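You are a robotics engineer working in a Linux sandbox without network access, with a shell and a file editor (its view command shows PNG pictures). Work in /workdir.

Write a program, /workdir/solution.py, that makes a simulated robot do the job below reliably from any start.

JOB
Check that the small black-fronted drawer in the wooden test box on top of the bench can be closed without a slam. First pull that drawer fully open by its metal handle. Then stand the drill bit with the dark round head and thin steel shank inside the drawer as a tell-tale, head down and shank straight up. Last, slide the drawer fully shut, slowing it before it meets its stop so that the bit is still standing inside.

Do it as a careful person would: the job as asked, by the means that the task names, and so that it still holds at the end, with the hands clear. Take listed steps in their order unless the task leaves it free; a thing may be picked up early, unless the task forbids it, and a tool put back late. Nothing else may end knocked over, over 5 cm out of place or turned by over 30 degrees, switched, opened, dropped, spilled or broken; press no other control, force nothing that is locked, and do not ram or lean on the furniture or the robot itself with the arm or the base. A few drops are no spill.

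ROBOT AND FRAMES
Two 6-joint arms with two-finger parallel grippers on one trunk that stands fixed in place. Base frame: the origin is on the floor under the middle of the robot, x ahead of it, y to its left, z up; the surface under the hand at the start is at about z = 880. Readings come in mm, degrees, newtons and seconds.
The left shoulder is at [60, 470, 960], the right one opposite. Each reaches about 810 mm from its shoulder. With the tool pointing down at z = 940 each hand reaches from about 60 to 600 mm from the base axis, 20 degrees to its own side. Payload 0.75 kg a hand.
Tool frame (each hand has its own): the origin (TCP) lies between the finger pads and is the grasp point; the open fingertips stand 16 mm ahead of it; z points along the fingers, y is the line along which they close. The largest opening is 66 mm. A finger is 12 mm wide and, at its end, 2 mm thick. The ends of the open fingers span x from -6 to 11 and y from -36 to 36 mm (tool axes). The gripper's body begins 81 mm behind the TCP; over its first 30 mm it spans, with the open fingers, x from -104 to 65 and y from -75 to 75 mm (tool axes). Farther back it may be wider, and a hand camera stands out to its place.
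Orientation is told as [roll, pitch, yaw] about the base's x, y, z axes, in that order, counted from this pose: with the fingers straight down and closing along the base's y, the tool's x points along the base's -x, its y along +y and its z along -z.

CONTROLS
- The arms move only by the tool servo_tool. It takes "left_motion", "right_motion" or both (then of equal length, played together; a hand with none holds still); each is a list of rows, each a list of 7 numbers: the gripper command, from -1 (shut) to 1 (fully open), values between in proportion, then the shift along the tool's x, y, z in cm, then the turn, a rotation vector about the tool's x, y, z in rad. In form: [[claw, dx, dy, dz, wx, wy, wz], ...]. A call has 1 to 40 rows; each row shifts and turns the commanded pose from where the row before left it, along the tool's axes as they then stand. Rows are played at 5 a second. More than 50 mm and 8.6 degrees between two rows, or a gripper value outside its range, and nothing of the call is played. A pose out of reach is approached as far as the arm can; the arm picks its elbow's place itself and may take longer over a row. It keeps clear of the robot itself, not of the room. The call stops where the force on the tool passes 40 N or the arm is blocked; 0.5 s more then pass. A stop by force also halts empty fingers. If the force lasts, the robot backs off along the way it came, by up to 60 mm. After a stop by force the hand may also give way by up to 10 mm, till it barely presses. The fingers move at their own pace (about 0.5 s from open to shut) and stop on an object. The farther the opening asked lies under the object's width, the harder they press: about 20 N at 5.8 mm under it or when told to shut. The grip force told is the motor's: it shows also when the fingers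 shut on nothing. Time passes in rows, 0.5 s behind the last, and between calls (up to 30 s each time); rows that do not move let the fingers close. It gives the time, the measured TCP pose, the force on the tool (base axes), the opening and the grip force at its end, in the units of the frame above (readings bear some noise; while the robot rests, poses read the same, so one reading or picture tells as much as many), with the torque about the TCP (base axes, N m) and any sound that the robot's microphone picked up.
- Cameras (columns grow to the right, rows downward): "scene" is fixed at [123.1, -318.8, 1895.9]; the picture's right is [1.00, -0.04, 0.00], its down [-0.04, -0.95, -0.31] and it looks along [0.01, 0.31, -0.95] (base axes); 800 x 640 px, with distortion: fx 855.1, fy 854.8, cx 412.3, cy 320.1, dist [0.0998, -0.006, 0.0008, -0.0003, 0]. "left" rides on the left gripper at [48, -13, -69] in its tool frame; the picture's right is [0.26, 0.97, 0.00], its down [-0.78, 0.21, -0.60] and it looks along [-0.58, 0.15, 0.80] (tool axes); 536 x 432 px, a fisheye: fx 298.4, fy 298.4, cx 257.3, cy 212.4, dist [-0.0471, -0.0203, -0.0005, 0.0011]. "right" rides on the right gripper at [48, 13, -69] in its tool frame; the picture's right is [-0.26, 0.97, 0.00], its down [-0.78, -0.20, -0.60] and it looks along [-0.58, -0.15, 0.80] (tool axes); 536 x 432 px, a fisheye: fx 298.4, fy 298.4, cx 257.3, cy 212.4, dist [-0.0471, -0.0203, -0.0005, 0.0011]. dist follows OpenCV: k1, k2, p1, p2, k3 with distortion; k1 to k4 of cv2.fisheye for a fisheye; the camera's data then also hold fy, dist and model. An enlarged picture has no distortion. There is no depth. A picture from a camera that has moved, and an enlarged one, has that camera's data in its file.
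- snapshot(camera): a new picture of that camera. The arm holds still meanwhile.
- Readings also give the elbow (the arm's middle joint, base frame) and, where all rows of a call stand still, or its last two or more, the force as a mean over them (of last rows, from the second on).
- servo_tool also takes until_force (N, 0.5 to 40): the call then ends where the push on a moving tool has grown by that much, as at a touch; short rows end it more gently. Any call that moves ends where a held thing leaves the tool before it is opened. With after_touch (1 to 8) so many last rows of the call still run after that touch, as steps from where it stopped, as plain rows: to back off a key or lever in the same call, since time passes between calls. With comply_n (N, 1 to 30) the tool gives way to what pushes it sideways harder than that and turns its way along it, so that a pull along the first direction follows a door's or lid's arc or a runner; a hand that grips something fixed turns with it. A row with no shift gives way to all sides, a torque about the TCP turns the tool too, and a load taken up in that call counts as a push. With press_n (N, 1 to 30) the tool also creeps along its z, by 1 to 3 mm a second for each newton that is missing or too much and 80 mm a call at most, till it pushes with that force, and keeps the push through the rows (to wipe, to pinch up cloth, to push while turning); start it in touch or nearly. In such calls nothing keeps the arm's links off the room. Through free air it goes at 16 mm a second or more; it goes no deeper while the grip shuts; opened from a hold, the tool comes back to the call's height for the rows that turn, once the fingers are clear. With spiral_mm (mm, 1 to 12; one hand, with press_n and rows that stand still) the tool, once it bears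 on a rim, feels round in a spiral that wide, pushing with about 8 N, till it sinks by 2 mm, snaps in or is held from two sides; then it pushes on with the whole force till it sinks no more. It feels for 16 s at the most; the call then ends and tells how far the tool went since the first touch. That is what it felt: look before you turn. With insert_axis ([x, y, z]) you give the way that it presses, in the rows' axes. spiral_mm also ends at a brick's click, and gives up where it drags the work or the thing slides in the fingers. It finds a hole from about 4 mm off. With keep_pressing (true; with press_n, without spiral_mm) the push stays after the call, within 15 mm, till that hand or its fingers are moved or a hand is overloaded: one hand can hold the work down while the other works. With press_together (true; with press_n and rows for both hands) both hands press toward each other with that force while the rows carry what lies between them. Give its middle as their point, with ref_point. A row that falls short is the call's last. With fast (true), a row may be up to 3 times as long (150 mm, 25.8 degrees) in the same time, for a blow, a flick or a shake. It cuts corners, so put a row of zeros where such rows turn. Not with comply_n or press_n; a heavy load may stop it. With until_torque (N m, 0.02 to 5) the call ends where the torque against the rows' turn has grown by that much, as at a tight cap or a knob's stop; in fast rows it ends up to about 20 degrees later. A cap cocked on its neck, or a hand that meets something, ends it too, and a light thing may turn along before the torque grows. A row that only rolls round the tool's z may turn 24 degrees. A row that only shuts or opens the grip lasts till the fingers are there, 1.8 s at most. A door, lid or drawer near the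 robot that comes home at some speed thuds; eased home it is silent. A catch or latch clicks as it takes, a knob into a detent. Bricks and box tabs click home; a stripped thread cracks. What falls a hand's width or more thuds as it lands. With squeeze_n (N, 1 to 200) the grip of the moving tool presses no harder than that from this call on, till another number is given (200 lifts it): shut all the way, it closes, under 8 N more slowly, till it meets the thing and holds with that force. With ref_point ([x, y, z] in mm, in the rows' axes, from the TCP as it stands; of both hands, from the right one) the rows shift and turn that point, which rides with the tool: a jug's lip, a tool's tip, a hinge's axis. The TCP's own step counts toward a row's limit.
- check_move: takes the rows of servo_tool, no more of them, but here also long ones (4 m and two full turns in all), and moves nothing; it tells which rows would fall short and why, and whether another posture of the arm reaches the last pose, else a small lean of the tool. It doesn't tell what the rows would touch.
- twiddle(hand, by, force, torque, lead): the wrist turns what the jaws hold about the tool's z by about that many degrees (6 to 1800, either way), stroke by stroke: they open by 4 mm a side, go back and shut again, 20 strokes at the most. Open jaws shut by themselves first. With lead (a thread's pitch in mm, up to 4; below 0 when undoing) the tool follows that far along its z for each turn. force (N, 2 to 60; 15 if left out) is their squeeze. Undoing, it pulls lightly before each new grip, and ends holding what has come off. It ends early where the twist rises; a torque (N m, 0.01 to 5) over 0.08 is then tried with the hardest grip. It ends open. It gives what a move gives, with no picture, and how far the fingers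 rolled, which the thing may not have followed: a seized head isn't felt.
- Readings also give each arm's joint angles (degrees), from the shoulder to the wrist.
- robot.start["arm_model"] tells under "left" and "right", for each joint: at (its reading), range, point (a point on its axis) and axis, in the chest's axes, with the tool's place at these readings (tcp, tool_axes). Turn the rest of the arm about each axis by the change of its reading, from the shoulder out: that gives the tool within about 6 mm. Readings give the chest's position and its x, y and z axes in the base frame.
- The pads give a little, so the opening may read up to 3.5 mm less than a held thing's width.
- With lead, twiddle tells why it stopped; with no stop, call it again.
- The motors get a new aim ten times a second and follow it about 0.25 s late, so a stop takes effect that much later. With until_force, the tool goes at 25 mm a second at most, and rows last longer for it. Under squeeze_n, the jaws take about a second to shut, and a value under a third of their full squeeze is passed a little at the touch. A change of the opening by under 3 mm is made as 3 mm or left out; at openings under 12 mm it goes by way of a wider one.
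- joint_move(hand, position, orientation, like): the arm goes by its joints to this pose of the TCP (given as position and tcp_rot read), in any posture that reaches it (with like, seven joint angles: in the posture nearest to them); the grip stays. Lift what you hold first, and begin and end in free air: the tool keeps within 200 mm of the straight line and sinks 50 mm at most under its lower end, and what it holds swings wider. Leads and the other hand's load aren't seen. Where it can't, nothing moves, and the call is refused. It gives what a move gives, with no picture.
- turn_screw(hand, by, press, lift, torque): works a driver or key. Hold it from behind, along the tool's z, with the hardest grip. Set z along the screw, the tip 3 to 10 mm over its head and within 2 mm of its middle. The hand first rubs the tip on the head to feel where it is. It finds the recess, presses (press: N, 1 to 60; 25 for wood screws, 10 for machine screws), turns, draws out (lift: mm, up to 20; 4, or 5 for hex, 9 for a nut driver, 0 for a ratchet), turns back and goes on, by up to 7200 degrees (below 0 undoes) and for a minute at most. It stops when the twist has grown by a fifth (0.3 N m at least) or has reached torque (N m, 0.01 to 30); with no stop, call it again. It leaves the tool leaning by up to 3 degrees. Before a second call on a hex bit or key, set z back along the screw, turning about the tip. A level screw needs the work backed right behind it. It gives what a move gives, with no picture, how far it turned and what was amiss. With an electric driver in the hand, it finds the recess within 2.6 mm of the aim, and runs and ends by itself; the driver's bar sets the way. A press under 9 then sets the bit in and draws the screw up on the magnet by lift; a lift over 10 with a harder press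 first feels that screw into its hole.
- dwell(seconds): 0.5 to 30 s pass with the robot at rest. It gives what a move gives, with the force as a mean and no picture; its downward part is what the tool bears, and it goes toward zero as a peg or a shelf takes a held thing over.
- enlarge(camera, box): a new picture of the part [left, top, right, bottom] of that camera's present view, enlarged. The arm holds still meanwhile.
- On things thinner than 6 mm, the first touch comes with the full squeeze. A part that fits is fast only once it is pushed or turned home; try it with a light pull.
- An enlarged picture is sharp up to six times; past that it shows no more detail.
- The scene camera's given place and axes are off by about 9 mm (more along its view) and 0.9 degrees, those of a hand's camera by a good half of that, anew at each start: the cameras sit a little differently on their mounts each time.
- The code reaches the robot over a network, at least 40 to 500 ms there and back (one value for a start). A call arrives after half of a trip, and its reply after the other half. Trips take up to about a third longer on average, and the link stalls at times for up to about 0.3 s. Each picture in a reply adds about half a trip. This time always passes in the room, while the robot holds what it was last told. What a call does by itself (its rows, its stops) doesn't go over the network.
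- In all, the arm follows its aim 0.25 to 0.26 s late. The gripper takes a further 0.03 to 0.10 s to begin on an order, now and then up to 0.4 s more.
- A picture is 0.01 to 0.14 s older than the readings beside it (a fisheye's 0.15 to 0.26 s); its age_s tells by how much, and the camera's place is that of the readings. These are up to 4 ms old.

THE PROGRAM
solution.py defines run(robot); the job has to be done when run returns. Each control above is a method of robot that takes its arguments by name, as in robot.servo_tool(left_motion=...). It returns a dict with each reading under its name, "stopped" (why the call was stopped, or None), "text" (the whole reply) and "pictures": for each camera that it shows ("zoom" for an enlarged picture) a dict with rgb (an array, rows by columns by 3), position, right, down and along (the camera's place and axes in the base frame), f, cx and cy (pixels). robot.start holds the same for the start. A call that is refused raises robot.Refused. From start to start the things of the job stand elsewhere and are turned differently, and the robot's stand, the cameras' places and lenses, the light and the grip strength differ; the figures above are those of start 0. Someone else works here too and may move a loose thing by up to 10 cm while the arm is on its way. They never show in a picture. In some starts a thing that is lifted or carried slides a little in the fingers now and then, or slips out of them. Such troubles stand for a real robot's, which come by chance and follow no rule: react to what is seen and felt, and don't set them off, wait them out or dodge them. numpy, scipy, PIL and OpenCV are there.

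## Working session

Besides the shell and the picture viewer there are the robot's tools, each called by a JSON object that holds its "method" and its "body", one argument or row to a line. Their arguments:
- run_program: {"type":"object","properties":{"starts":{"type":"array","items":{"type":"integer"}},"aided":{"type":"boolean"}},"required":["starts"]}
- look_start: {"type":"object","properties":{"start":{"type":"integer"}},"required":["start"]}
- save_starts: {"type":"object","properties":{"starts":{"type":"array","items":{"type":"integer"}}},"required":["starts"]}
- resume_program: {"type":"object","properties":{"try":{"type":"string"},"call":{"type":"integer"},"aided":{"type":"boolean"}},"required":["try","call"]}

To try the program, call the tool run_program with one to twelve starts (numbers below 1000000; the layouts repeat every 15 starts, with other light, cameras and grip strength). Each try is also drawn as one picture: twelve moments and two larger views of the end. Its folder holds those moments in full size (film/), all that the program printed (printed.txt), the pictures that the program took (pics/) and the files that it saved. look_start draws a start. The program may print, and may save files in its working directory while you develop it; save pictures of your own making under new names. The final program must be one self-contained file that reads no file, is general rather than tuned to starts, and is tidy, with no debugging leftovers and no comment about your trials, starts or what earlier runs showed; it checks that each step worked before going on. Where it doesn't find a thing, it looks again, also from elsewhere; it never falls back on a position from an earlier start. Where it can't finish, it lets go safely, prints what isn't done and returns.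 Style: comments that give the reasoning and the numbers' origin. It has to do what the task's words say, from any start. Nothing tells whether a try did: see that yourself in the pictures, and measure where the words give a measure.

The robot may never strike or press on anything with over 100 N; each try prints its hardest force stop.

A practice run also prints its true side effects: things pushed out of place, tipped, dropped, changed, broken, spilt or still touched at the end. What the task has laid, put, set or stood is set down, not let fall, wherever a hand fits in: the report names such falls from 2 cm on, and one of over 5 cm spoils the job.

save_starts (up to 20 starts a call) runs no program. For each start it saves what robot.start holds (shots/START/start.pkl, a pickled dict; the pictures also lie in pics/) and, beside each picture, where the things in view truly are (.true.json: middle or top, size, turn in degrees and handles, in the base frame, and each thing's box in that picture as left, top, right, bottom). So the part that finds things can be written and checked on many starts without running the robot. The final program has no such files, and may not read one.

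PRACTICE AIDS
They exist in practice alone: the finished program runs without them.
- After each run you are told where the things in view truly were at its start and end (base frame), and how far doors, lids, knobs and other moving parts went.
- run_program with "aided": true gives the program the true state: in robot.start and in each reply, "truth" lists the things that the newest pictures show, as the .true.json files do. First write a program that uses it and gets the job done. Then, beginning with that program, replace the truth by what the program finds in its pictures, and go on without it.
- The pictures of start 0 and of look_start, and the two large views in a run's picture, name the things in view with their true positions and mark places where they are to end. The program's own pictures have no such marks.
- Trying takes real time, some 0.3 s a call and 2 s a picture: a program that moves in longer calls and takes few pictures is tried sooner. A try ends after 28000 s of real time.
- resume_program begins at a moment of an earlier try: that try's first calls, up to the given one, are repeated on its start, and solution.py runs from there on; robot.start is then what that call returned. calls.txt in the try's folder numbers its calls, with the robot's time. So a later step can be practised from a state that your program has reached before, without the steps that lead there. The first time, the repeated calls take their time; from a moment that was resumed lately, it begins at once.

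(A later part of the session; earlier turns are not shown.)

View /workdir/view/scenes1.png

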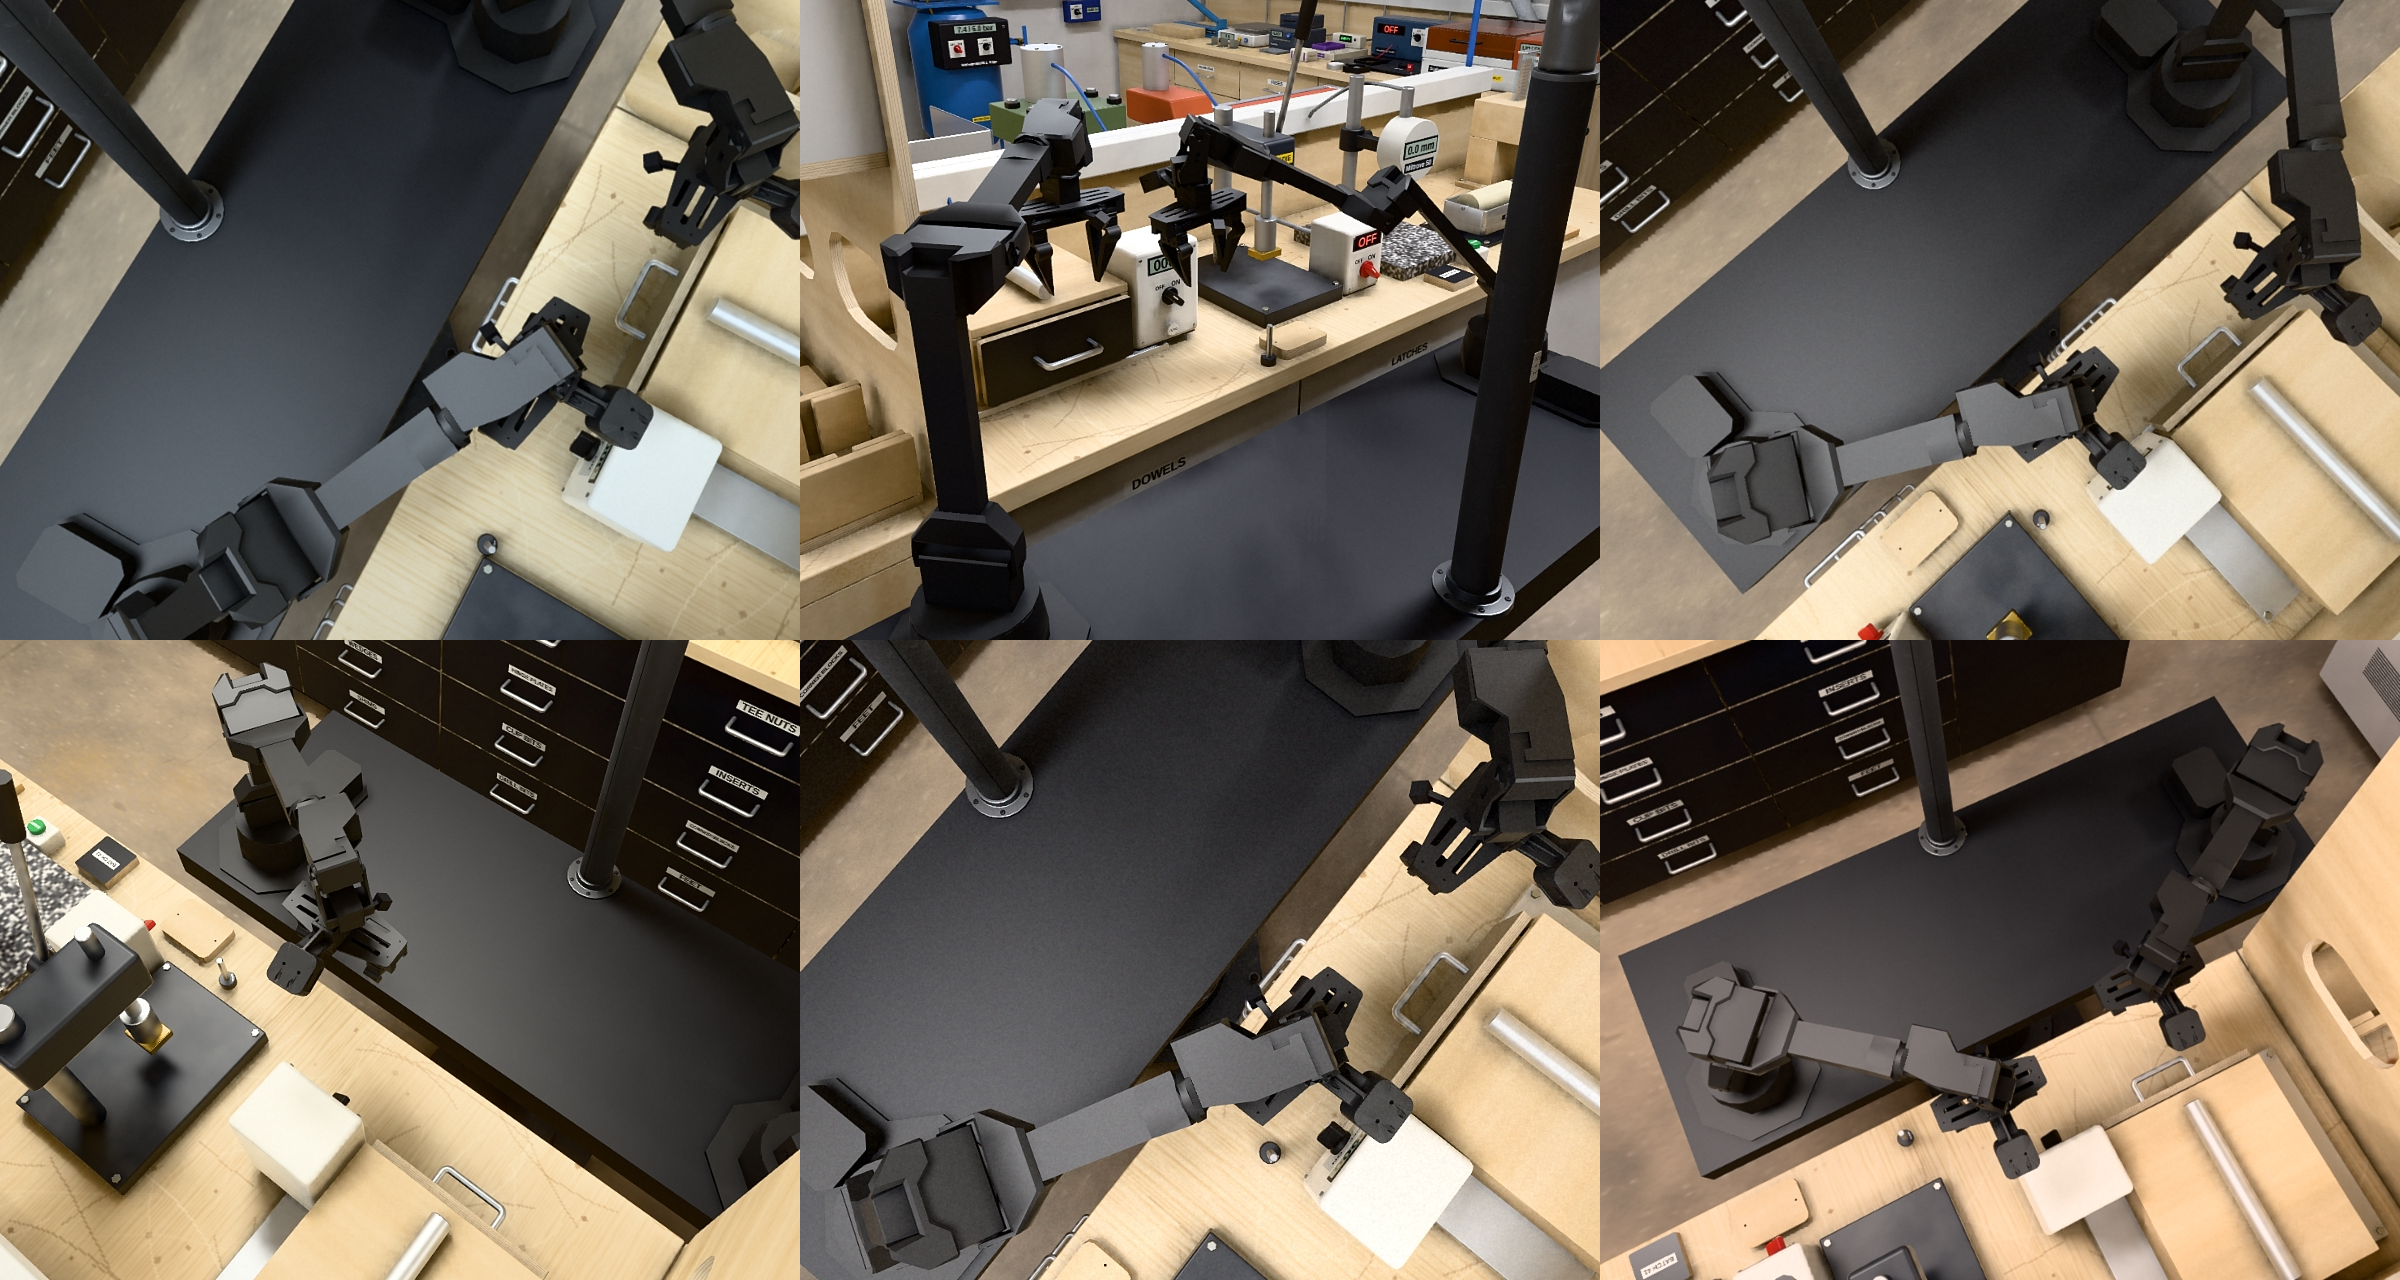

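View /workdir/view/scenes2.png

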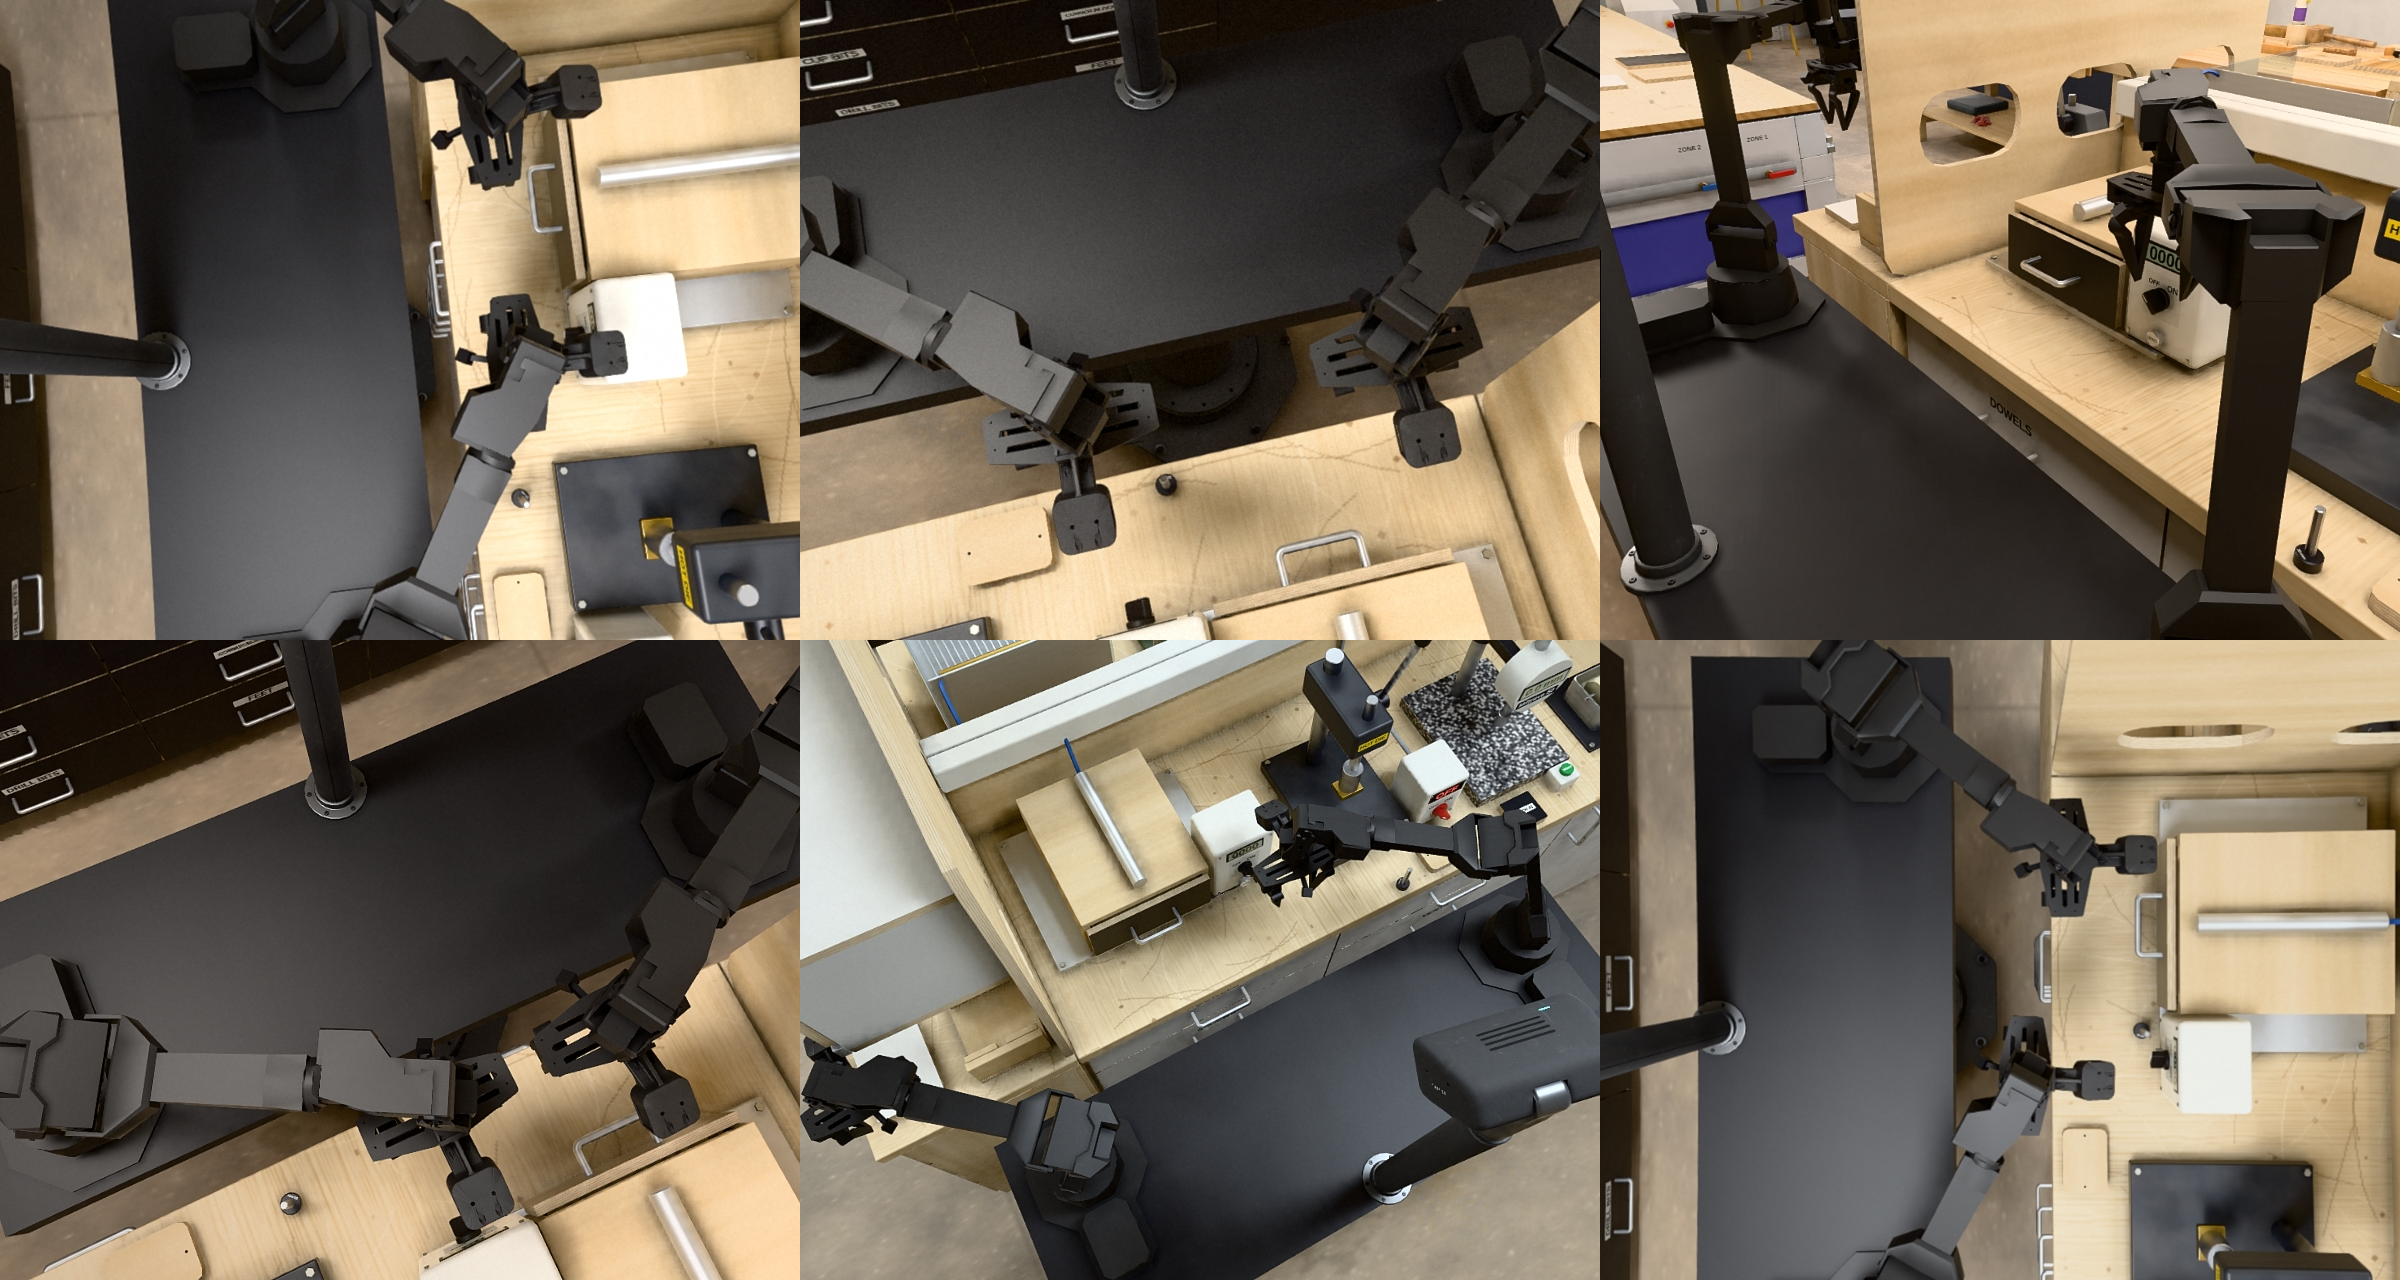

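```bash
cd /workdir; python3 -c "
import pickle,json
for s in range(20):
    st=pickle.load(open(f'shots/{s}/start.pkl','rb'))
    T={}
    for c in ['scene','left','right']:
        for t in json.load(open(f'shots/{s}/pics/000_{c}.true.json'))['things']:
            T.setdefault(t['name'],t)
    print(s,'L',st['left_position'],'R',st['right_position'],'cam',st['pictures']['scene']['position'], 'chest', st['chest position'])
    for n,t in T.items():
        print('    ',n,t['centre'],t.get('handles',''),t.get('axis',''),t.get('shut_open',''),t.get('size',''),t.get('tilt',''),t.get('foot_top_z',''))
"
```

```text
0 L [268.5, 109.1, 1088.7] R [263.9, -120.4, 1095.9] cam [ 123.1 -318.8 1895.9] chest [-0.1, -0.1, 959.9]
     test drawer [523.0, 110.0, 937.0] [[368.0, 110.0, 948.0]] [-1.0, 0.0, 0.0] [0.0, 220.0]   
     26 mm cup bit [291.0, -266.0, 914.0]    [26.0, 26.0, 69.0] 0 [880.0, 949.0]
     runner tester switch [397.0, -90.0, 978.0] [[391.0, -90.0, 978.0]] [1.0, 0.0, 0.0] [0.0, 90.0]   
     runner tester zero button [403.0, -90.0, 920.0] [[397.0, -90.0, 920.0]] [1.0, 0.0, 0.0] [0.0, 5.0]   
     branding press ram [469.0, -360.0, 1043.0]  [0.0, 0.0, -1.0] [0.0, 44.0]   
     blank plaque [289.0, -435.0, 889.0]    [100.0, 70.0, 18.0] 0 [880.0, 898.0]
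     dowels drawer [444.0, 44.0, 716.0] [[226.0, 44.0, 740.0]] [-1.0, 0.0, 0.0] [0.0, 336.0]   
     die heater switch [347.0, -515.0, 928.0] [[341.0, -515.0, 928.0]] [1.0, 0.0, 0.0] [0.0, 90.0]   
1 L [289.4, 750.5, 1071.2] R [278.0, -82.6, 1067.8] cam [-143.4  281.1 2019.4] chest [-0.1, -0.1, 960.1]
     test drawer [523.0, 160.0, 937.0] [[368.0, 160.0, 948.0]] [-1.0, 0.0, 0.0] [0.0, 220.0]   
     26 mm cup bit [261.0, -328.0, 914.0]    [26.0, 26.0, 69.0] 0 [880.0, 949.0]
     runner tester switch [397.0, -40.0, 978.0] [[391.0, -40.0, 978.0]] [1.0, 0.0, 0.0] [0.0, 90.0]   
     runner tester zero button [403.0, -40.0, 920.0] [[397.0, -40.0, 920.0]] [1.0, 0.0, 0.0] [0.0, 5.0]   
     white divider [370.0, 692.0, 887.0]    [147.0, 120.0, 15.0] 0 [880.0, 895.0]
     branding press ram [469.0, -310.0, 1043.0]  [0.0, 0.0, -1.0] [0.0, 44.0]   
     grooved carcass [370.0, 502.0, 927.0]    [180.0, 140.0, 95.0] 0 [880.0, 975.0]
     cable hole sample [570.0, 702.0, 890.0]    [100.0, 100.0, 21.0] 0 [880.0, 901.0]
     cable sleeve [540.0, 592.0, 894.0]    [40.0, 40.0, 28.0] 0 [880.0, 908.0]
     blank plaque [289.0, -442.0, 889.0]    [100.0, 70.0, 18.0] 0 [880.0, 898.0]
     branding press lever [473.0, -365.0, 1280.0] [[448.0, -365.0, 1372.0]] [0.0, -1.0, 0.0] [0.0, 80.0]   
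     die heater switch [347.0, -465.0, 928.0] [[341.0, -465.0, 928.0]] [1.0, 0.0, 0.0] [0.0, 90.0]   
     dowels drawer [444.0, 94.0, 716.0] [[226.0, 94.0, 740.0]] [-1.0, 0.0, 0.0] [0.0, 336.0]   
     mortised block [590.0, 482.0, 899.0]    [120.0, 80.0, 39.0] 0 [880.0, 919.0]
2 L [297.5, 294.0, 1116.2] R [290.1, -11.5, 1066.4] cam [ 361.3   24.6 1896.4] chest [-0.0, 0.1, 959.9]
     test drawer [623.0, 160.0, 937.0] [[468.0, 160.0, 948.0]] [-1.0, 0.0, 0.0] [0.0, 220.0]   
     26 mm cup bit [481.0, -5.0, 914.0]    [26.0, 26.0, 69.0] 0 [880.0, 949.0]
     runner tester switch [497.0, -40.0, 978.0] [[491.0, -40.0, 978.0]] [1.0, 0.0, 0.0] [0.0, 90.0]   
     runner tester zero button [503.0, -40.0, 920.0] [[497.0, -40.0, 920.0]] [1.0, 0.0, 0.0] [0.0, 5.0]   
     blank plaque [389.0, -209.0, 889.0]    [100.0, 70.0, 18.0] 0 [880.0, 898.0]
     grooved carcass [470.0, 502.0, 927.0]    [180.0, 140.0, 95.0] 0 [880.0, 975.0]
     dowels drawer [544.0, 94.0, 716.0] [[326.0, 94.0, 740.0]] [-1.0, 0.0, 0.0] [0.0, 336.0]   
3 L [291.0, 202.0, 1136.0] R [285.7, -49.1, 1067.0] cam [ 341.9 -191.9 1888.3] chest [-0.0, 0.0, 959.9]
     test drawer [573.0, 160.0, 937.0] [[418.0, 160.0, 948.0]] [-1.0, 0.0, 0.0] [0.0, 220.0]   
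     26 mm cup bit [329.0, -76.0, 914.0]    [26.0, 26.0, 69.0] 0 [880.0, 949.0]
     runner tester switch [447.0, -40.0, 978.0] [[441.0, -40.0, 978.0]] [1.0, 0.0, 0.0] [0.0, 90.0]   
     blank plaque [339.0, -164.0, 889.0]    [100.0, 70.0, 18.0] 0 [880.0, 898.0]
     runner tester zero button [453.0, -40.0, 920.0] [[447.0, -40.0, 920.0]] [1.0, 0.0, 0.0] [0.0, 5.0]   
     branding press ram [519.0, -310.0, 1043.0]  [0.0, 0.0, -1.0] [0.0, 44.0]   
     grooved carcass [420.0, 502.0, 927.0]    [180.0, 140.0, 95.0] 0 [880.0, 975.0]
     dowels drawer [494.0, 94.0, 716.0] [[276.0, 94.0, 740.0]] [-1.0, 0.0, 0.0] [0.0, 336.0]   
     branding press lever [523.0, -365.0, 1280.0] [[498.0, -365.0, 1372.0]] [0.0, -1.0, 0.0] [0.0, 80.0]   
4 L [318.1, 154.2, 1067.6] R [272.6, -99.1, 1067.6] cam [ 398.4 -164.4 1886.9] chest [-0.1, -0.0, 960.0]
     test drawer [623.0, 60.0, 937.0] [[468.0, 60.0, 948.0]] [-1.0, 0.0, 0.0] [0.0, 220.0]   
     26 mm cup bit [391.0, -118.0, 914.0]    [26.0, 26.0, 69.0] 0 [880.0, 949.0]
     blank plaque [389.0, -219.0, 889.0]    [100.0, 70.0, 18.0] 0 [880.0, 898.0]
     runner tester switch [497.0, -140.0, 978.0] [[491.0, -140.0, 978.0]] [1.0, 0.0, 0.0] [0.0, 90.0]   
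     runner tester zero button [503.0, -140.0, 920.0] [[497.0, -140.0, 920.0]] [1.0, 0.0, 0.0] [0.0, 5.0]   
     grooved carcass [470.0, 402.0, 927.0]    [180.0, 140.0, 95.0] 0 [880.0, 975.0]
     dowels drawer [544.0, -6.0, 716.0] [[326.0, -6.0, 740.0]] [-1.0, 0.0, 0.0] [0.0, 336.0]   
5 L [290.3, 202.3, 1102.8] R [282.7, -66.1, 1089.2] cam [ 292.9  232.5 1889.4] chest [-0.0, 0.1, 959.8]
     test drawer [573.0, 110.0, 937.0] [[418.0, 110.0, 948.0]] [-1.0, 0.0, 0.0] [0.0, 220.0]   
     26 mm cup bit [385.0, -74.0, 914.0]    [26.0, 26.0, 69.0] 0 [880.0, 949.0]
     runner tester switch [447.0, -90.0, 978.0] [[441.0, -90.0, 978.0]] [1.0, 0.0, 0.0] [0.0, 90.0]   
     runner tester zero button [453.0, -90.0, 920.0] [[447.0, -90.0, 920.0]] [1.0, 0.0, 0.0] [0.0, 5.0]   
     blank plaque [339.0, -294.0, 889.0]    [100.0, 70.0, 18.0] 0 [880.0, 898.0]
     branding press ram [519.0, -360.0, 1043.0]  [0.0, 0.0, -1.0] [0.0, 44.0]   
     dowels drawer [494.0, 44.0, 716.0] [[276.0, 44.0, 740.0]] [-1.0, 0.0, 0.0] [0.0, 336.0]   
6 L [346.9, 233.7, 1069.1] R [288.8, -25.5, 1066.5] cam [ 235.1 -138.5 1939.1] chest [0.1, 0.2, 960.0]
     test drawer [523.0, 160.0, 937.0] [[368.0, 160.0, 948.0]] [-1.0, 0.0, 0.0] [0.0, 220.0]   
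     26 mm cup bit [359.0, -197.0, 914.0]    [26.0, 26.0, 69.0] 0 [880.0, 949.0]
     runner tester switch [397.0, -40.0, 978.0] [[391.0, -40.0, 978.0]] [1.0, 0.0, 0.0] [0.0, 90.0]   
     runner tester zero button [403.0, -40.0, 920.0] [[397.0, -40.0, 920.0]] [1.0, 0.0, 0.0] [0.0, 5.0]   
     grooved carcass [370.0, 502.0, 927.0]    [180.0, 140.0, 95.0] 0 [880.0, 975.0]
     branding press ram [469.0, -310.0, 1043.0]  [0.0, 0.0, -1.0] [0.0, 44.0]   
     dowels drawer [444.0, 94.0, 716.0] [[226.0, 94.0, 740.0]] [-1.0, 0.0, 0.0] [0.0, 336.0]   
7 L [292.0, 200.6, 1115.3] R [289.7, -9.2, 1066.9] cam [-607.8  724.7 1545.9] chest [0.0, -0.0, 960.0]
     test drawer [523.0, 160.0, 937.0] [[368.0, 160.0, 948.0]] [-1.0, 0.0, 0.0] [0.0, 220.0]   
     26 mm cup bit [267.0, -131.0, 914.0]    [26.0, 26.0, 69.0] 0 [880.0, 949.0]
     runner tester switch [397.0, -40.0, 978.0] [[391.0, -40.0, 978.0]] [1.0, 0.0, 0.0] [0.0, 90.0]   
     runner tester zero button [403.0, -40.0, 920.0] [[397.0, -40.0, 920.0]] [1.0, 0.0, 0.0] [0.0, 5.0]   
     blank plaque [289.0, -208.0, 889.0]    [100.0, 70.0, 18.0] 0 [880.0, 898.0]
     branding press ram [469.0, -310.0, 1043.0]  [0.0, 0.0, -1.0] [0.0, 44.0]   
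     grooved carcass [370.0, 502.0, 927.0]    [180.0, 140.0, 95.0] 0 [880.0, 975.0]
     dowels drawer [444.0, 94.0, 716.0] [[226.0, 94.0, 740.0]] [-1.0, 0.0, 0.0] [0.0, 336.0]   
     branding press lever [473.0, -365.0, 1280.0] [[448.0, -365.0, 1372.0]] [0.0, -1.0, 0.0] [0.0, 80.0]   
8 L [333.4, 250.0, 1069.1] R [285.0, -55.5, 1066.9] cam [ 229.6  -76.9 1940.9] chest [-0.0, -0.1, 959.8]
     test drawer [523.0, 160.0, 937.0] [[368.0, 160.0, 948.0]] [-1.0, 0.0, 0.0] [0.0, 220.0]   
     26 mm cup bit [401.0, -183.0, 914.0]    [26.0, 26.0, 69.0] 0 [880.0, 949.0]
     runner tester switch [397.0, -40.0, 978.0] [[391.0, -40.0, 978.0]] [1.0, 0.0, 0.0] [0.0, 90.0]   
     runner tester zero button [403.0, -40.0, 920.0] [[397.0, -40.0, 920.0]] [1.0, 0.0, 0.0] [0.0, 5.0]   
     grooved carcass [370.0, 502.0, 927.0]    [180.0, 140.0, 95.0] 0 [880.0, 975.0]
     branding press ram [469.0, -310.0, 1043.0]  [0.0, 0.0, -1.0] [0.0, 44.0]   
     blank plaque [289.0, -326.0, 889.0]    [100.0, 70.0, 18.0] 0 [880.0, 898.0]
     dowels drawer [444.0, 94.0, 716.0] [[226.0, 94.0, 740.0]] [-1.0, 0.0, 0.0] [0.0, 336.0]   
     die heater switch [347.0, -465.0, 928.0] [[341.0, -465.0, 928.0]] [1.0, 0.0, 0.0] [0.0, 90.0]   
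9 L [288.7, 747.1, 1061.3] R [270.7, -103.9, 1101.9] cam [ 634.4  285.3 2014.4] chest [-0.1, -0.0, 960.0]
     test drawer [523.0, 160.0, 937.0] [[368.0, 160.0, 948.0]] [-1.0, 0.0, 0.0] [0.0, 220.0]   
     26 mm cup bit [325.0, -325.0, 914.0]    [26.0, 26.0, 69.0] 0 [880.0, 949.0]
     runner tester switch [397.0, -40.0, 978.0] [[391.0, -40.0, 978.0]] [1.0, 0.0, 0.0] [0.0, 90.0]   
     white divider [370.0, 692.0, 887.0]    [147.0, 120.0, 15.0] 0 [880.0, 895.0]
     runner tester zero button [403.0, -40.0, 920.0] [[397.0, -40.0, 920.0]] [1.0, 0.0, 0.0] [0.0, 5.0]   
     branding press ram [469.0, -310.0, 1043.0]  [0.0, 0.0, -1.0] [0.0, 44.0]   
     grooved carcass [370.0, 502.0, 927.0]    [180.0, 140.0, 95.0] 0 [880.0, 975.0]
     cable hole sample [570.0, 702.0, 890.0]    [100.0, 100.0, 21.0] 0 [880.0, 901.0]
     cable sleeve [540.0, 592.0, 894.0]    [40.0, 40.0, 28.0] 0 [880.0, 908.0]
     branding press lever [473.0, -365.0, 1280.0] [[448.0, -365.0, 1372.0]] [0.0, -1.0, 0.0] [0.0, 80.0]   
     blank plaque [289.0, -423.0, 889.0]    [100.0, 70.0, 18.0] 0 [880.0, 898.0]
     tenon test piece [630.0, 592.0, 925.0]    [50.0, 15.0, 90.0] 0 [880.0, 970.0]
     die heater switch [347.0, -465.0, 928.0] [[341.0, -465.0, 928.0]] [1.0, 0.0, 0.0] [0.0, 90.0]   
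     mortised block [590.0, 482.0, 899.0]    [120.0, 80.0, 39.0] 0 [880.0, 919.0]
10 L [288.9, 201.7, 1101.0] R [285.9, -50.4, 1067.4] cam [ 235.6 -114.  1913. ] chest [-0.1, 0.1, 960.1]
     test drawer [523.0, 110.0, 937.0] [[368.0, 110.0, 948.0]] [-1.0, 0.0, 0.0] [0.0, 220.0]   
     26 mm cup bit [361.0, -149.0, 914.0]    [26.0, 26.0, 69.0] 0 [880.0, 949.0]
     runner tester switch [397.0, -90.0, 978.0] [[391.0, -90.0, 978.0]] [1.0, 0.0, 0.0] [0.0, 90.0]   
     runner tester zero button [403.0, -90.0, 920.0] [[397.0, -90.0, 920.0]] [1.0, 0.0, 0.0] [0.0, 5.0]   
     grooved carcass [370.0, 452.0, 927.0]    [180.0, 140.0, 95.0] 0 [880.0, 975.0]
     branding press ram [469.0, -360.0, 1043.0]  [0.0, 0.0, -1.0] [0.0, 44.0]   
     dowels drawer [444.0, 44.0, 716.0] [[226.0, 44.0, 740.0]] [-1.0, 0.0, 0.0] [0.0, 336.0]   
     blank plaque [289.0, -406.0, 889.0]    [100.0, 70.0, 18.0] 0 [880.0, 898.0]
11 L [268.7, 108.9, 1068.8] R [320.0, -152.7, 1069.1] cam [ 502.  -222.2 2274. ] chest [-0.0, 0.2, 960.0]
     test drawer [523.0, 110.0, 937.0] [[368.0, 110.0, 948.0]] [-1.0, 0.0, 0.0] [0.0, 220.0]   
     26 mm cup bit [279.0, -286.0, 914.0]    [26.0, 26.0, 69.0] 0 [880.0, 949.0]
     runner tester switch [397.0, -90.0, 978.0] [[391.0, -90.0, 978.0]] [1.0, 0.0, 0.0] [0.0, 90.0]   
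     runner tester zero button [403.0, -90.0, 920.0] [[397.0, -90.0, 920.0]] [1.0, 0.0, 0.0] [0.0, 5.0]   
     branding press ram [469.0, -360.0, 1043.0]  [0.0, 0.0, -1.0] [0.0, 44.0]   
     branding press lever [473.0, -415.0, 1280.0] [[448.0, -415.0, 1372.0]] [0.0, -1.0, 0.0] [0.0, 80.0]   
     grooved carcass [370.0, 452.0, 927.0]    [180.0, 140.0, 95.0] 0 [880.0, 975.0]
     die heater switch [347.0, -515.0, 928.0] [[341.0, -515.0, 928.0]] [1.0, 0.0, 0.0] [0.0, 90.0]   
     dowels drawer [444.0, 44.0, 716.0] [[226.0, 44.0, 740.0]] [-1.0, 0.0, 0.0] [0.0, 336.0]   
     blank plaque [289.0, -511.0, 889.0]    [100.0, 70.0, 18.0] 0 [880.0, 898.0]
12 L [288.7, 202.8, 1103.4] R [282.6, -64.0, 1067.6] cam [ 185.2  -84.6 1958.9] chest [-0.2, 0.0, 960.0]
     test drawer [523.0, 160.0, 937.0] [[368.0, 160.0, 948.0]] [-1.0, 0.0, 0.0] [0.0, 220.0]   
     26 mm cup bit [308.0, -256.0, 914.0]    [26.0, 26.0, 69.0] 0 [880.0, 949.0]
     runner tester switch [397.0, -40.0, 978.0] [[391.0, -40.0, 978.0]] [1.0, 0.0, 0.0] [0.0, 90.0]   
     runner tester zero button [403.0, -40.0, 920.0] [[397.0, -40.0, 920.0]] [1.0, 0.0, 0.0] [0.0, 5.0]   
     branding press ram [469.0, -310.0, 1043.0]  [0.0, 0.0, -1.0] [0.0, 44.0]   
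     blank plaque [289.0, -407.0, 889.0]    [100.0, 70.0, 18.0] 0 [880.0, 898.0]
     branding press lever [473.0, -365.0, 1280.0] [[448.0, -365.0, 1372.0]] [0.0, -1.0, 0.0] [0.0, 80.0]   
     dowels drawer [444.0, 94.0, 716.0] [[226.0, 94.0, 740.0]] [-1.0, 0.0, 0.0] [0.0, 336.0]   
     die heater switch [347.0, -465.0, 928.0] [[341.0, -465.0, 928.0]] [1.0, 0.0, 0.0] [0.0, 90.0]   
13 L [319.1, 150.9, 1068.0] R [321.5, -149.3, 1068.7] cam [ 495.6  -56.8 1899.7] chest [-0.2, 0.0, 959.9]
     test drawer [623.0, 60.0, 937.0] [[468.0, 60.0, 948.0]] [-1.0, 0.0, 0.0] [0.0, 220.0]   
     26 mm cup bit [365.0, -89.0, 914.0]    [26.0, 26.0, 69.0] 0 [880.0, 949.0]
     runner tester switch [497.0, -140.0, 978.0] [[491.0, -140.0, 978.0]] [1.0, 0.0, 0.0] [0.0, 90.0]   
     blank plaque [389.0, -281.0, 889.0]    [100.0, 70.0, 18.0] 0 [880.0, 898.0]
     runner tester zero button [503.0, -140.0, 920.0] [[497.0, -140.0, 920.0]] [1.0, 0.0, 0.0] [0.0, 5.0]   
     grooved carcass [470.0, 402.0, 927.0]    [180.0, 140.0, 95.0] 0 [880.0, 975.0]
     branding press ram [569.0, -410.0, 1043.0]  [0.0, 0.0, -1.0] [0.0, 44.0]   
     dowels drawer [544.0, -6.0, 716.0] [[326.0, -6.0, 740.0]] [-1.0, 0.0, 0.0] [0.0, 336.0]   
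14 L [342.8, 693.6, 1063.0] R [311.5, -168.3, 1068.7] cam [-275.2 -655.2 1428.1] chest [0.2, -0.0, 960.1]
     test drawer [523.0, 110.0, 937.0] [[368.0, 110.0, 948.0]] [-1.0, 0.0, 0.0] [0.0, 220.0]   
     26 mm cup bit [257.0, -420.0, 914.0]    [26.0, 26.0, 69.0] 0 [880.0, 949.0]
     runner tester switch [397.0, -90.0, 978.0] [[391.0, -90.0, 978.0]] [1.0, 0.0, 0.0] [0.0, 90.0]   
     white divider [370.0, 642.0, 887.0]    [147.0, 120.0, 15.0] 0 [880.0, 895.0]
     runner tester zero button [403.0, -90.0, 920.0] [[397.0, -90.0, 920.0]] [1.0, 0.0, 0.0] [0.0, 5.0]   
     branding press ram [469.0, -360.0, 1043.0]  [0.0, 0.0, -1.0] [0.0, 44.0]   
     grooved carcass [370.0, 452.0, 927.0]    [180.0, 140.0, 95.0] 0 [880.0, 975.0]
     cable hole sample [570.0, 652.0, 890.0]    [100.0, 100.0, 21.0] 0 [880.0, 901.0]
     tenon test piece [630.0, 542.0, 925.0]    [50.0, 15.0, 90.0] 0 [880.0, 970.0]
     branding press lever [473.0, -415.0, 1280.0] [[448.0, -415.0, 1372.0]] [0.0, -1.0, 0.0] [0.0, 80.0]   
     die heater switch [347.0, -515.0, 928.0] [[341.0, -515.0, 928.0]] [1.0, 0.0, 0.0] [0.0, 90.0]   
     mortised block [590.0, 432.0, 899.0]    [120.0, 80.0, 39.0] 0 [880.0, 919.0]
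     blank plaque [289.0, -525.0, 889.0]    [100.0, 70.0, 18.0] 0 [880.0, 898.0]
     dowels drawer [444.0, 44.0, 716.0] [[226.0, 44.0, 740.0]] [-1.0, 0.0, 0.0] [0.0, 336.0]   
     crimping press lever [737.0, 510.0, 1120.0] [[737.0, 525.0, 1175.0]] [-1.0, 0.0, 0.0] [0.0, 80.0]   
15 L [268.7, 108.0, 1067.7] R [279.2, -79.7, 1067.6] cam [ 325.6 -115.8 1948.6] chest [-0.0, -0.1, 959.8]
     test drawer [523.0, 110.0, 937.0] [[368.0, 110.0, 948.0]] [-1.0, 0.0, 0.0] [0.0, 220.0]   
     26 mm cup bit [291.0, -266.0, 914.0]    [26.0, 26.0, 69.0] 0 [880.0, 949.0]
     runner tester switch [397.0, -90.0, 978.0] [[391.0, -90.0, 978.0]] [1.0, 0.0, 0.0] [0.0, 90.0]   
     runner tester zero button [403.0, -90.0, 920.0] [[397.0, -90.0, 920.0]] [1.0, 0.0, 0.0] [0.0, 5.0]   
     branding press ram [469.0, -360.0, 1043.0]  [0.0, 0.0, -1.0] [0.0, 44.0]   
     dowels drawer [444.0, 44.0, 716.0] [[226.0, 44.0, 740.0]] [-1.0, 0.0, 0.0] [0.0, 336.0]   
     blank plaque [289.0, -435.0, 889.0]    [100.0, 70.0, 18.0] 0 [880.0, 898.0]
16 L [227.1, 672.7, 1117.3] R [282.9, -60.1, 1067.4] cam [-204.7  350.2 2324.1] chest [-0.1, -0.0, 960.0]
     test drawer [523.0, 160.0, 937.0] [[368.0, 160.0, 948.0]] [-1.0, 0.0, 0.0] [0.0, 220.0]   
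     26 mm cup bit [261.0, -328.0, 914.0]    [26.0, 26.0, 69.0] 0 [880.0, 949.0]
     runner tester switch [397.0, -40.0, 978.0] [[391.0, -40.0, 978.0]] [1.0, 0.0, 0.0] [0.0, 90.0]   
     runner tester zero button [403.0, -40.0, 920.0] [[397.0, -40.0, 920.0]] [1.0, 0.0, 0.0] [0.0, 5.0]   
     white divider [370.0, 692.0, 887.0]    [147.0, 120.0, 15.0] 0 [880.0, 895.0]
     grooved carcass [370.0, 502.0, 927.0]    [180.0, 140.0, 95.0] 0 [880.0, 975.0]
     branding press ram [469.0, -310.0, 1043.0]  [0.0, 0.0, -1.0] [0.0, 44.0]   
     cable sleeve [540.0, 592.0, 894.0]    [40.0, 40.0, 28.0] 0 [880.0, 908.0]
     cable hole sample [570.0, 702.0, 890.0]    [100.0, 100.0, 21.0] 0 [880.0, 901.0]
     white locker flap [476.0, 645.0, 1445.0] [[555.0, 687.0, 1370.0]] [1.0, 0.0, 0.0] [0.0, 100.0]   
     branding press lever [473.0, -365.0, 1280.0] [[448.0, -365.0, 1372.0]] [0.0, -1.0, 0.0] [0.0, 80.0]   
     blank plaque [289.0, -442.0, 889.0]    [100.0, 70.0, 18.0] 0 [880.0, 898.0]
     dowels drawer [444.0, 94.0, 716.0] [[226.0, 94.0, 740.0]] [-1.0, 0.0, 0.0] [0.0, 336.0]   
     die heater switch [347.0, -465.0, 928.0] [[341.0, -465.0, 928.0]] [1.0, 0.0, 0.0] [0.0, 90.0]   
17 L [342.5, 239.5, 1068.1] R [288.2, -33.4, 1067.2] cam [ 293.2  117.  2257.4] chest [0.0, -0.1, 959.8]
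     test drawer [623.0, 160.0, 937.0] [[468.0, 160.0, 948.0]] [-1.0, 0.0, 0.0] [0.0, 220.0]   
     26 mm cup bit [481.0, -5.0, 914.0]    [26.0, 26.0, 69.0] 0 [880.0, 949.0]
     runner tester switch [497.0, -40.0, 978.0] [[491.0, -40.0, 978.0]] [1.0, 0.0, 0.0] [0.0, 90.0]   
     runner tester zero button [503.0, -40.0, 920.0] [[497.0, -40.0, 920.0]] [1.0, 0.0, 0.0] [0.0, 5.0]   
     blank plaque [389.0, -209.0, 889.0]    [100.0, 70.0, 18.0] 0 [880.0, 898.0]
     grooved carcass [470.0, 502.0, 927.0]    [180.0, 140.0, 95.0] 0 [880.0, 975.0]
     branding press ram [569.0, -310.0, 1043.0]  [0.0, 0.0, -1.0] [0.0, 44.0]   
     dowels drawer [544.0, 94.0, 716.0] [[326.0, 94.0, 740.0]] [-1.0, 0.0, 0.0] [0.0, 336.0]   
18 L [302.1, 289.0, 1121.6] R [287.5, -39.3, 1067.0] cam [ 293.1  502.5 2188.3] chest [0.1, 0.1, 960.0]
     test drawer [573.0, 160.0, 937.0] [[418.0, 160.0, 948.0]] [-1.0, 0.0, 0.0] [0.0, 220.0]   
     26 mm cup bit [329.0, -76.0, 914.0]    [26.0, 26.0, 69.0] 0 [880.0, 949.0]
     runner tester switch [447.0, -40.0, 978.0] [[441.0, -40.0, 978.0]] [1.0, 0.0, 0.0] [0.0, 90.0]   
     runner tester zero button [453.0, -40.0, 920.0] [[447.0, -40.0, 920.0]] [1.0, 0.0, 0.0] [0.0, 5.0]   
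     blank plaque [339.0, -164.0, 889.0]    [100.0, 70.0, 18.0] 0 [880.0, 898.0]
     grooved carcass [420.0, 502.0, 927.0]    [180.0, 140.0, 95.0] 0 [880.0, 975.0]
     branding press ram [519.0, -310.0, 1043.0]  [0.0, 0.0, -1.0] [0.0, 44.0]   
     dowels drawer [494.0, 94.0, 716.0] [[276.0, 94.0, 740.0]] [-1.0, 0.0, 0.0] [0.0, 336.0]   
19 L [269.6, 105.3, 1067.8] R [318.5, -155.0, 1067.8] cam [ 134.5  118.2 1868.5] chest [0.3, 0.0, 960.0]
     test drawer [623.0, 60.0, 937.0] [[468.0, 60.0, 948.0]] [-1.0, 0.0, 0.0] [0.0, 220.0]   
     26 mm cup bit [391.0, -118.0, 914.0]    [26.0, 26.0, 69.0] 0 [880.0, 949.0]
     runner tester switch [497.0, -140.0, 978.0] [[491.0, -140.0, 978.0]] [1.0, 0.0, 0.0] [0.0, 90.0]   
     blank plaque [389.0, -219.0, 889.0]    [100.0, 70.0, 18.0] 0 [880.0, 898.0]
     runner tester zero button [503.0, -140.0, 920.0] [[497.0, -140.0, 920.0]] [1.0, 0.0, 0.0] [0.0, 5.0]   
     branding press ram [569.0, -410.0, 1043.0]  [0.0, 0.0, -1.0] [0.0, 44.0]   
     grooved carcass [470.0, 402.0, 927.0]    [180.0, 140.0, 95.0] 0 [880.0, 975.0]
     dowels drawer [544.0, -6.0, 716.0] [[326.0, -6.0, 740.0]] [-1.0, 0.0, 0.0] [0.0, 336.0]   
```

```bash
cd /workdir; python3 -c "
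from PIL import Image
for c in ['left','right']:
    im=Image.new('RGB',(536*4,432*4))
    for s in range(16):
        im.paste(Image.open(f'shots/{s}/pics/000_{c}.png'),((s%4)*536,(s//4)*432))
    im.save(f'view/{c}s.png')
Image.open('shots/7/pics/000_scene.png').crop((100,150,600,500)).resize((1500,1050),Image.LANCZOS).save('view/a.png')
"
```

```text
(no output)
```

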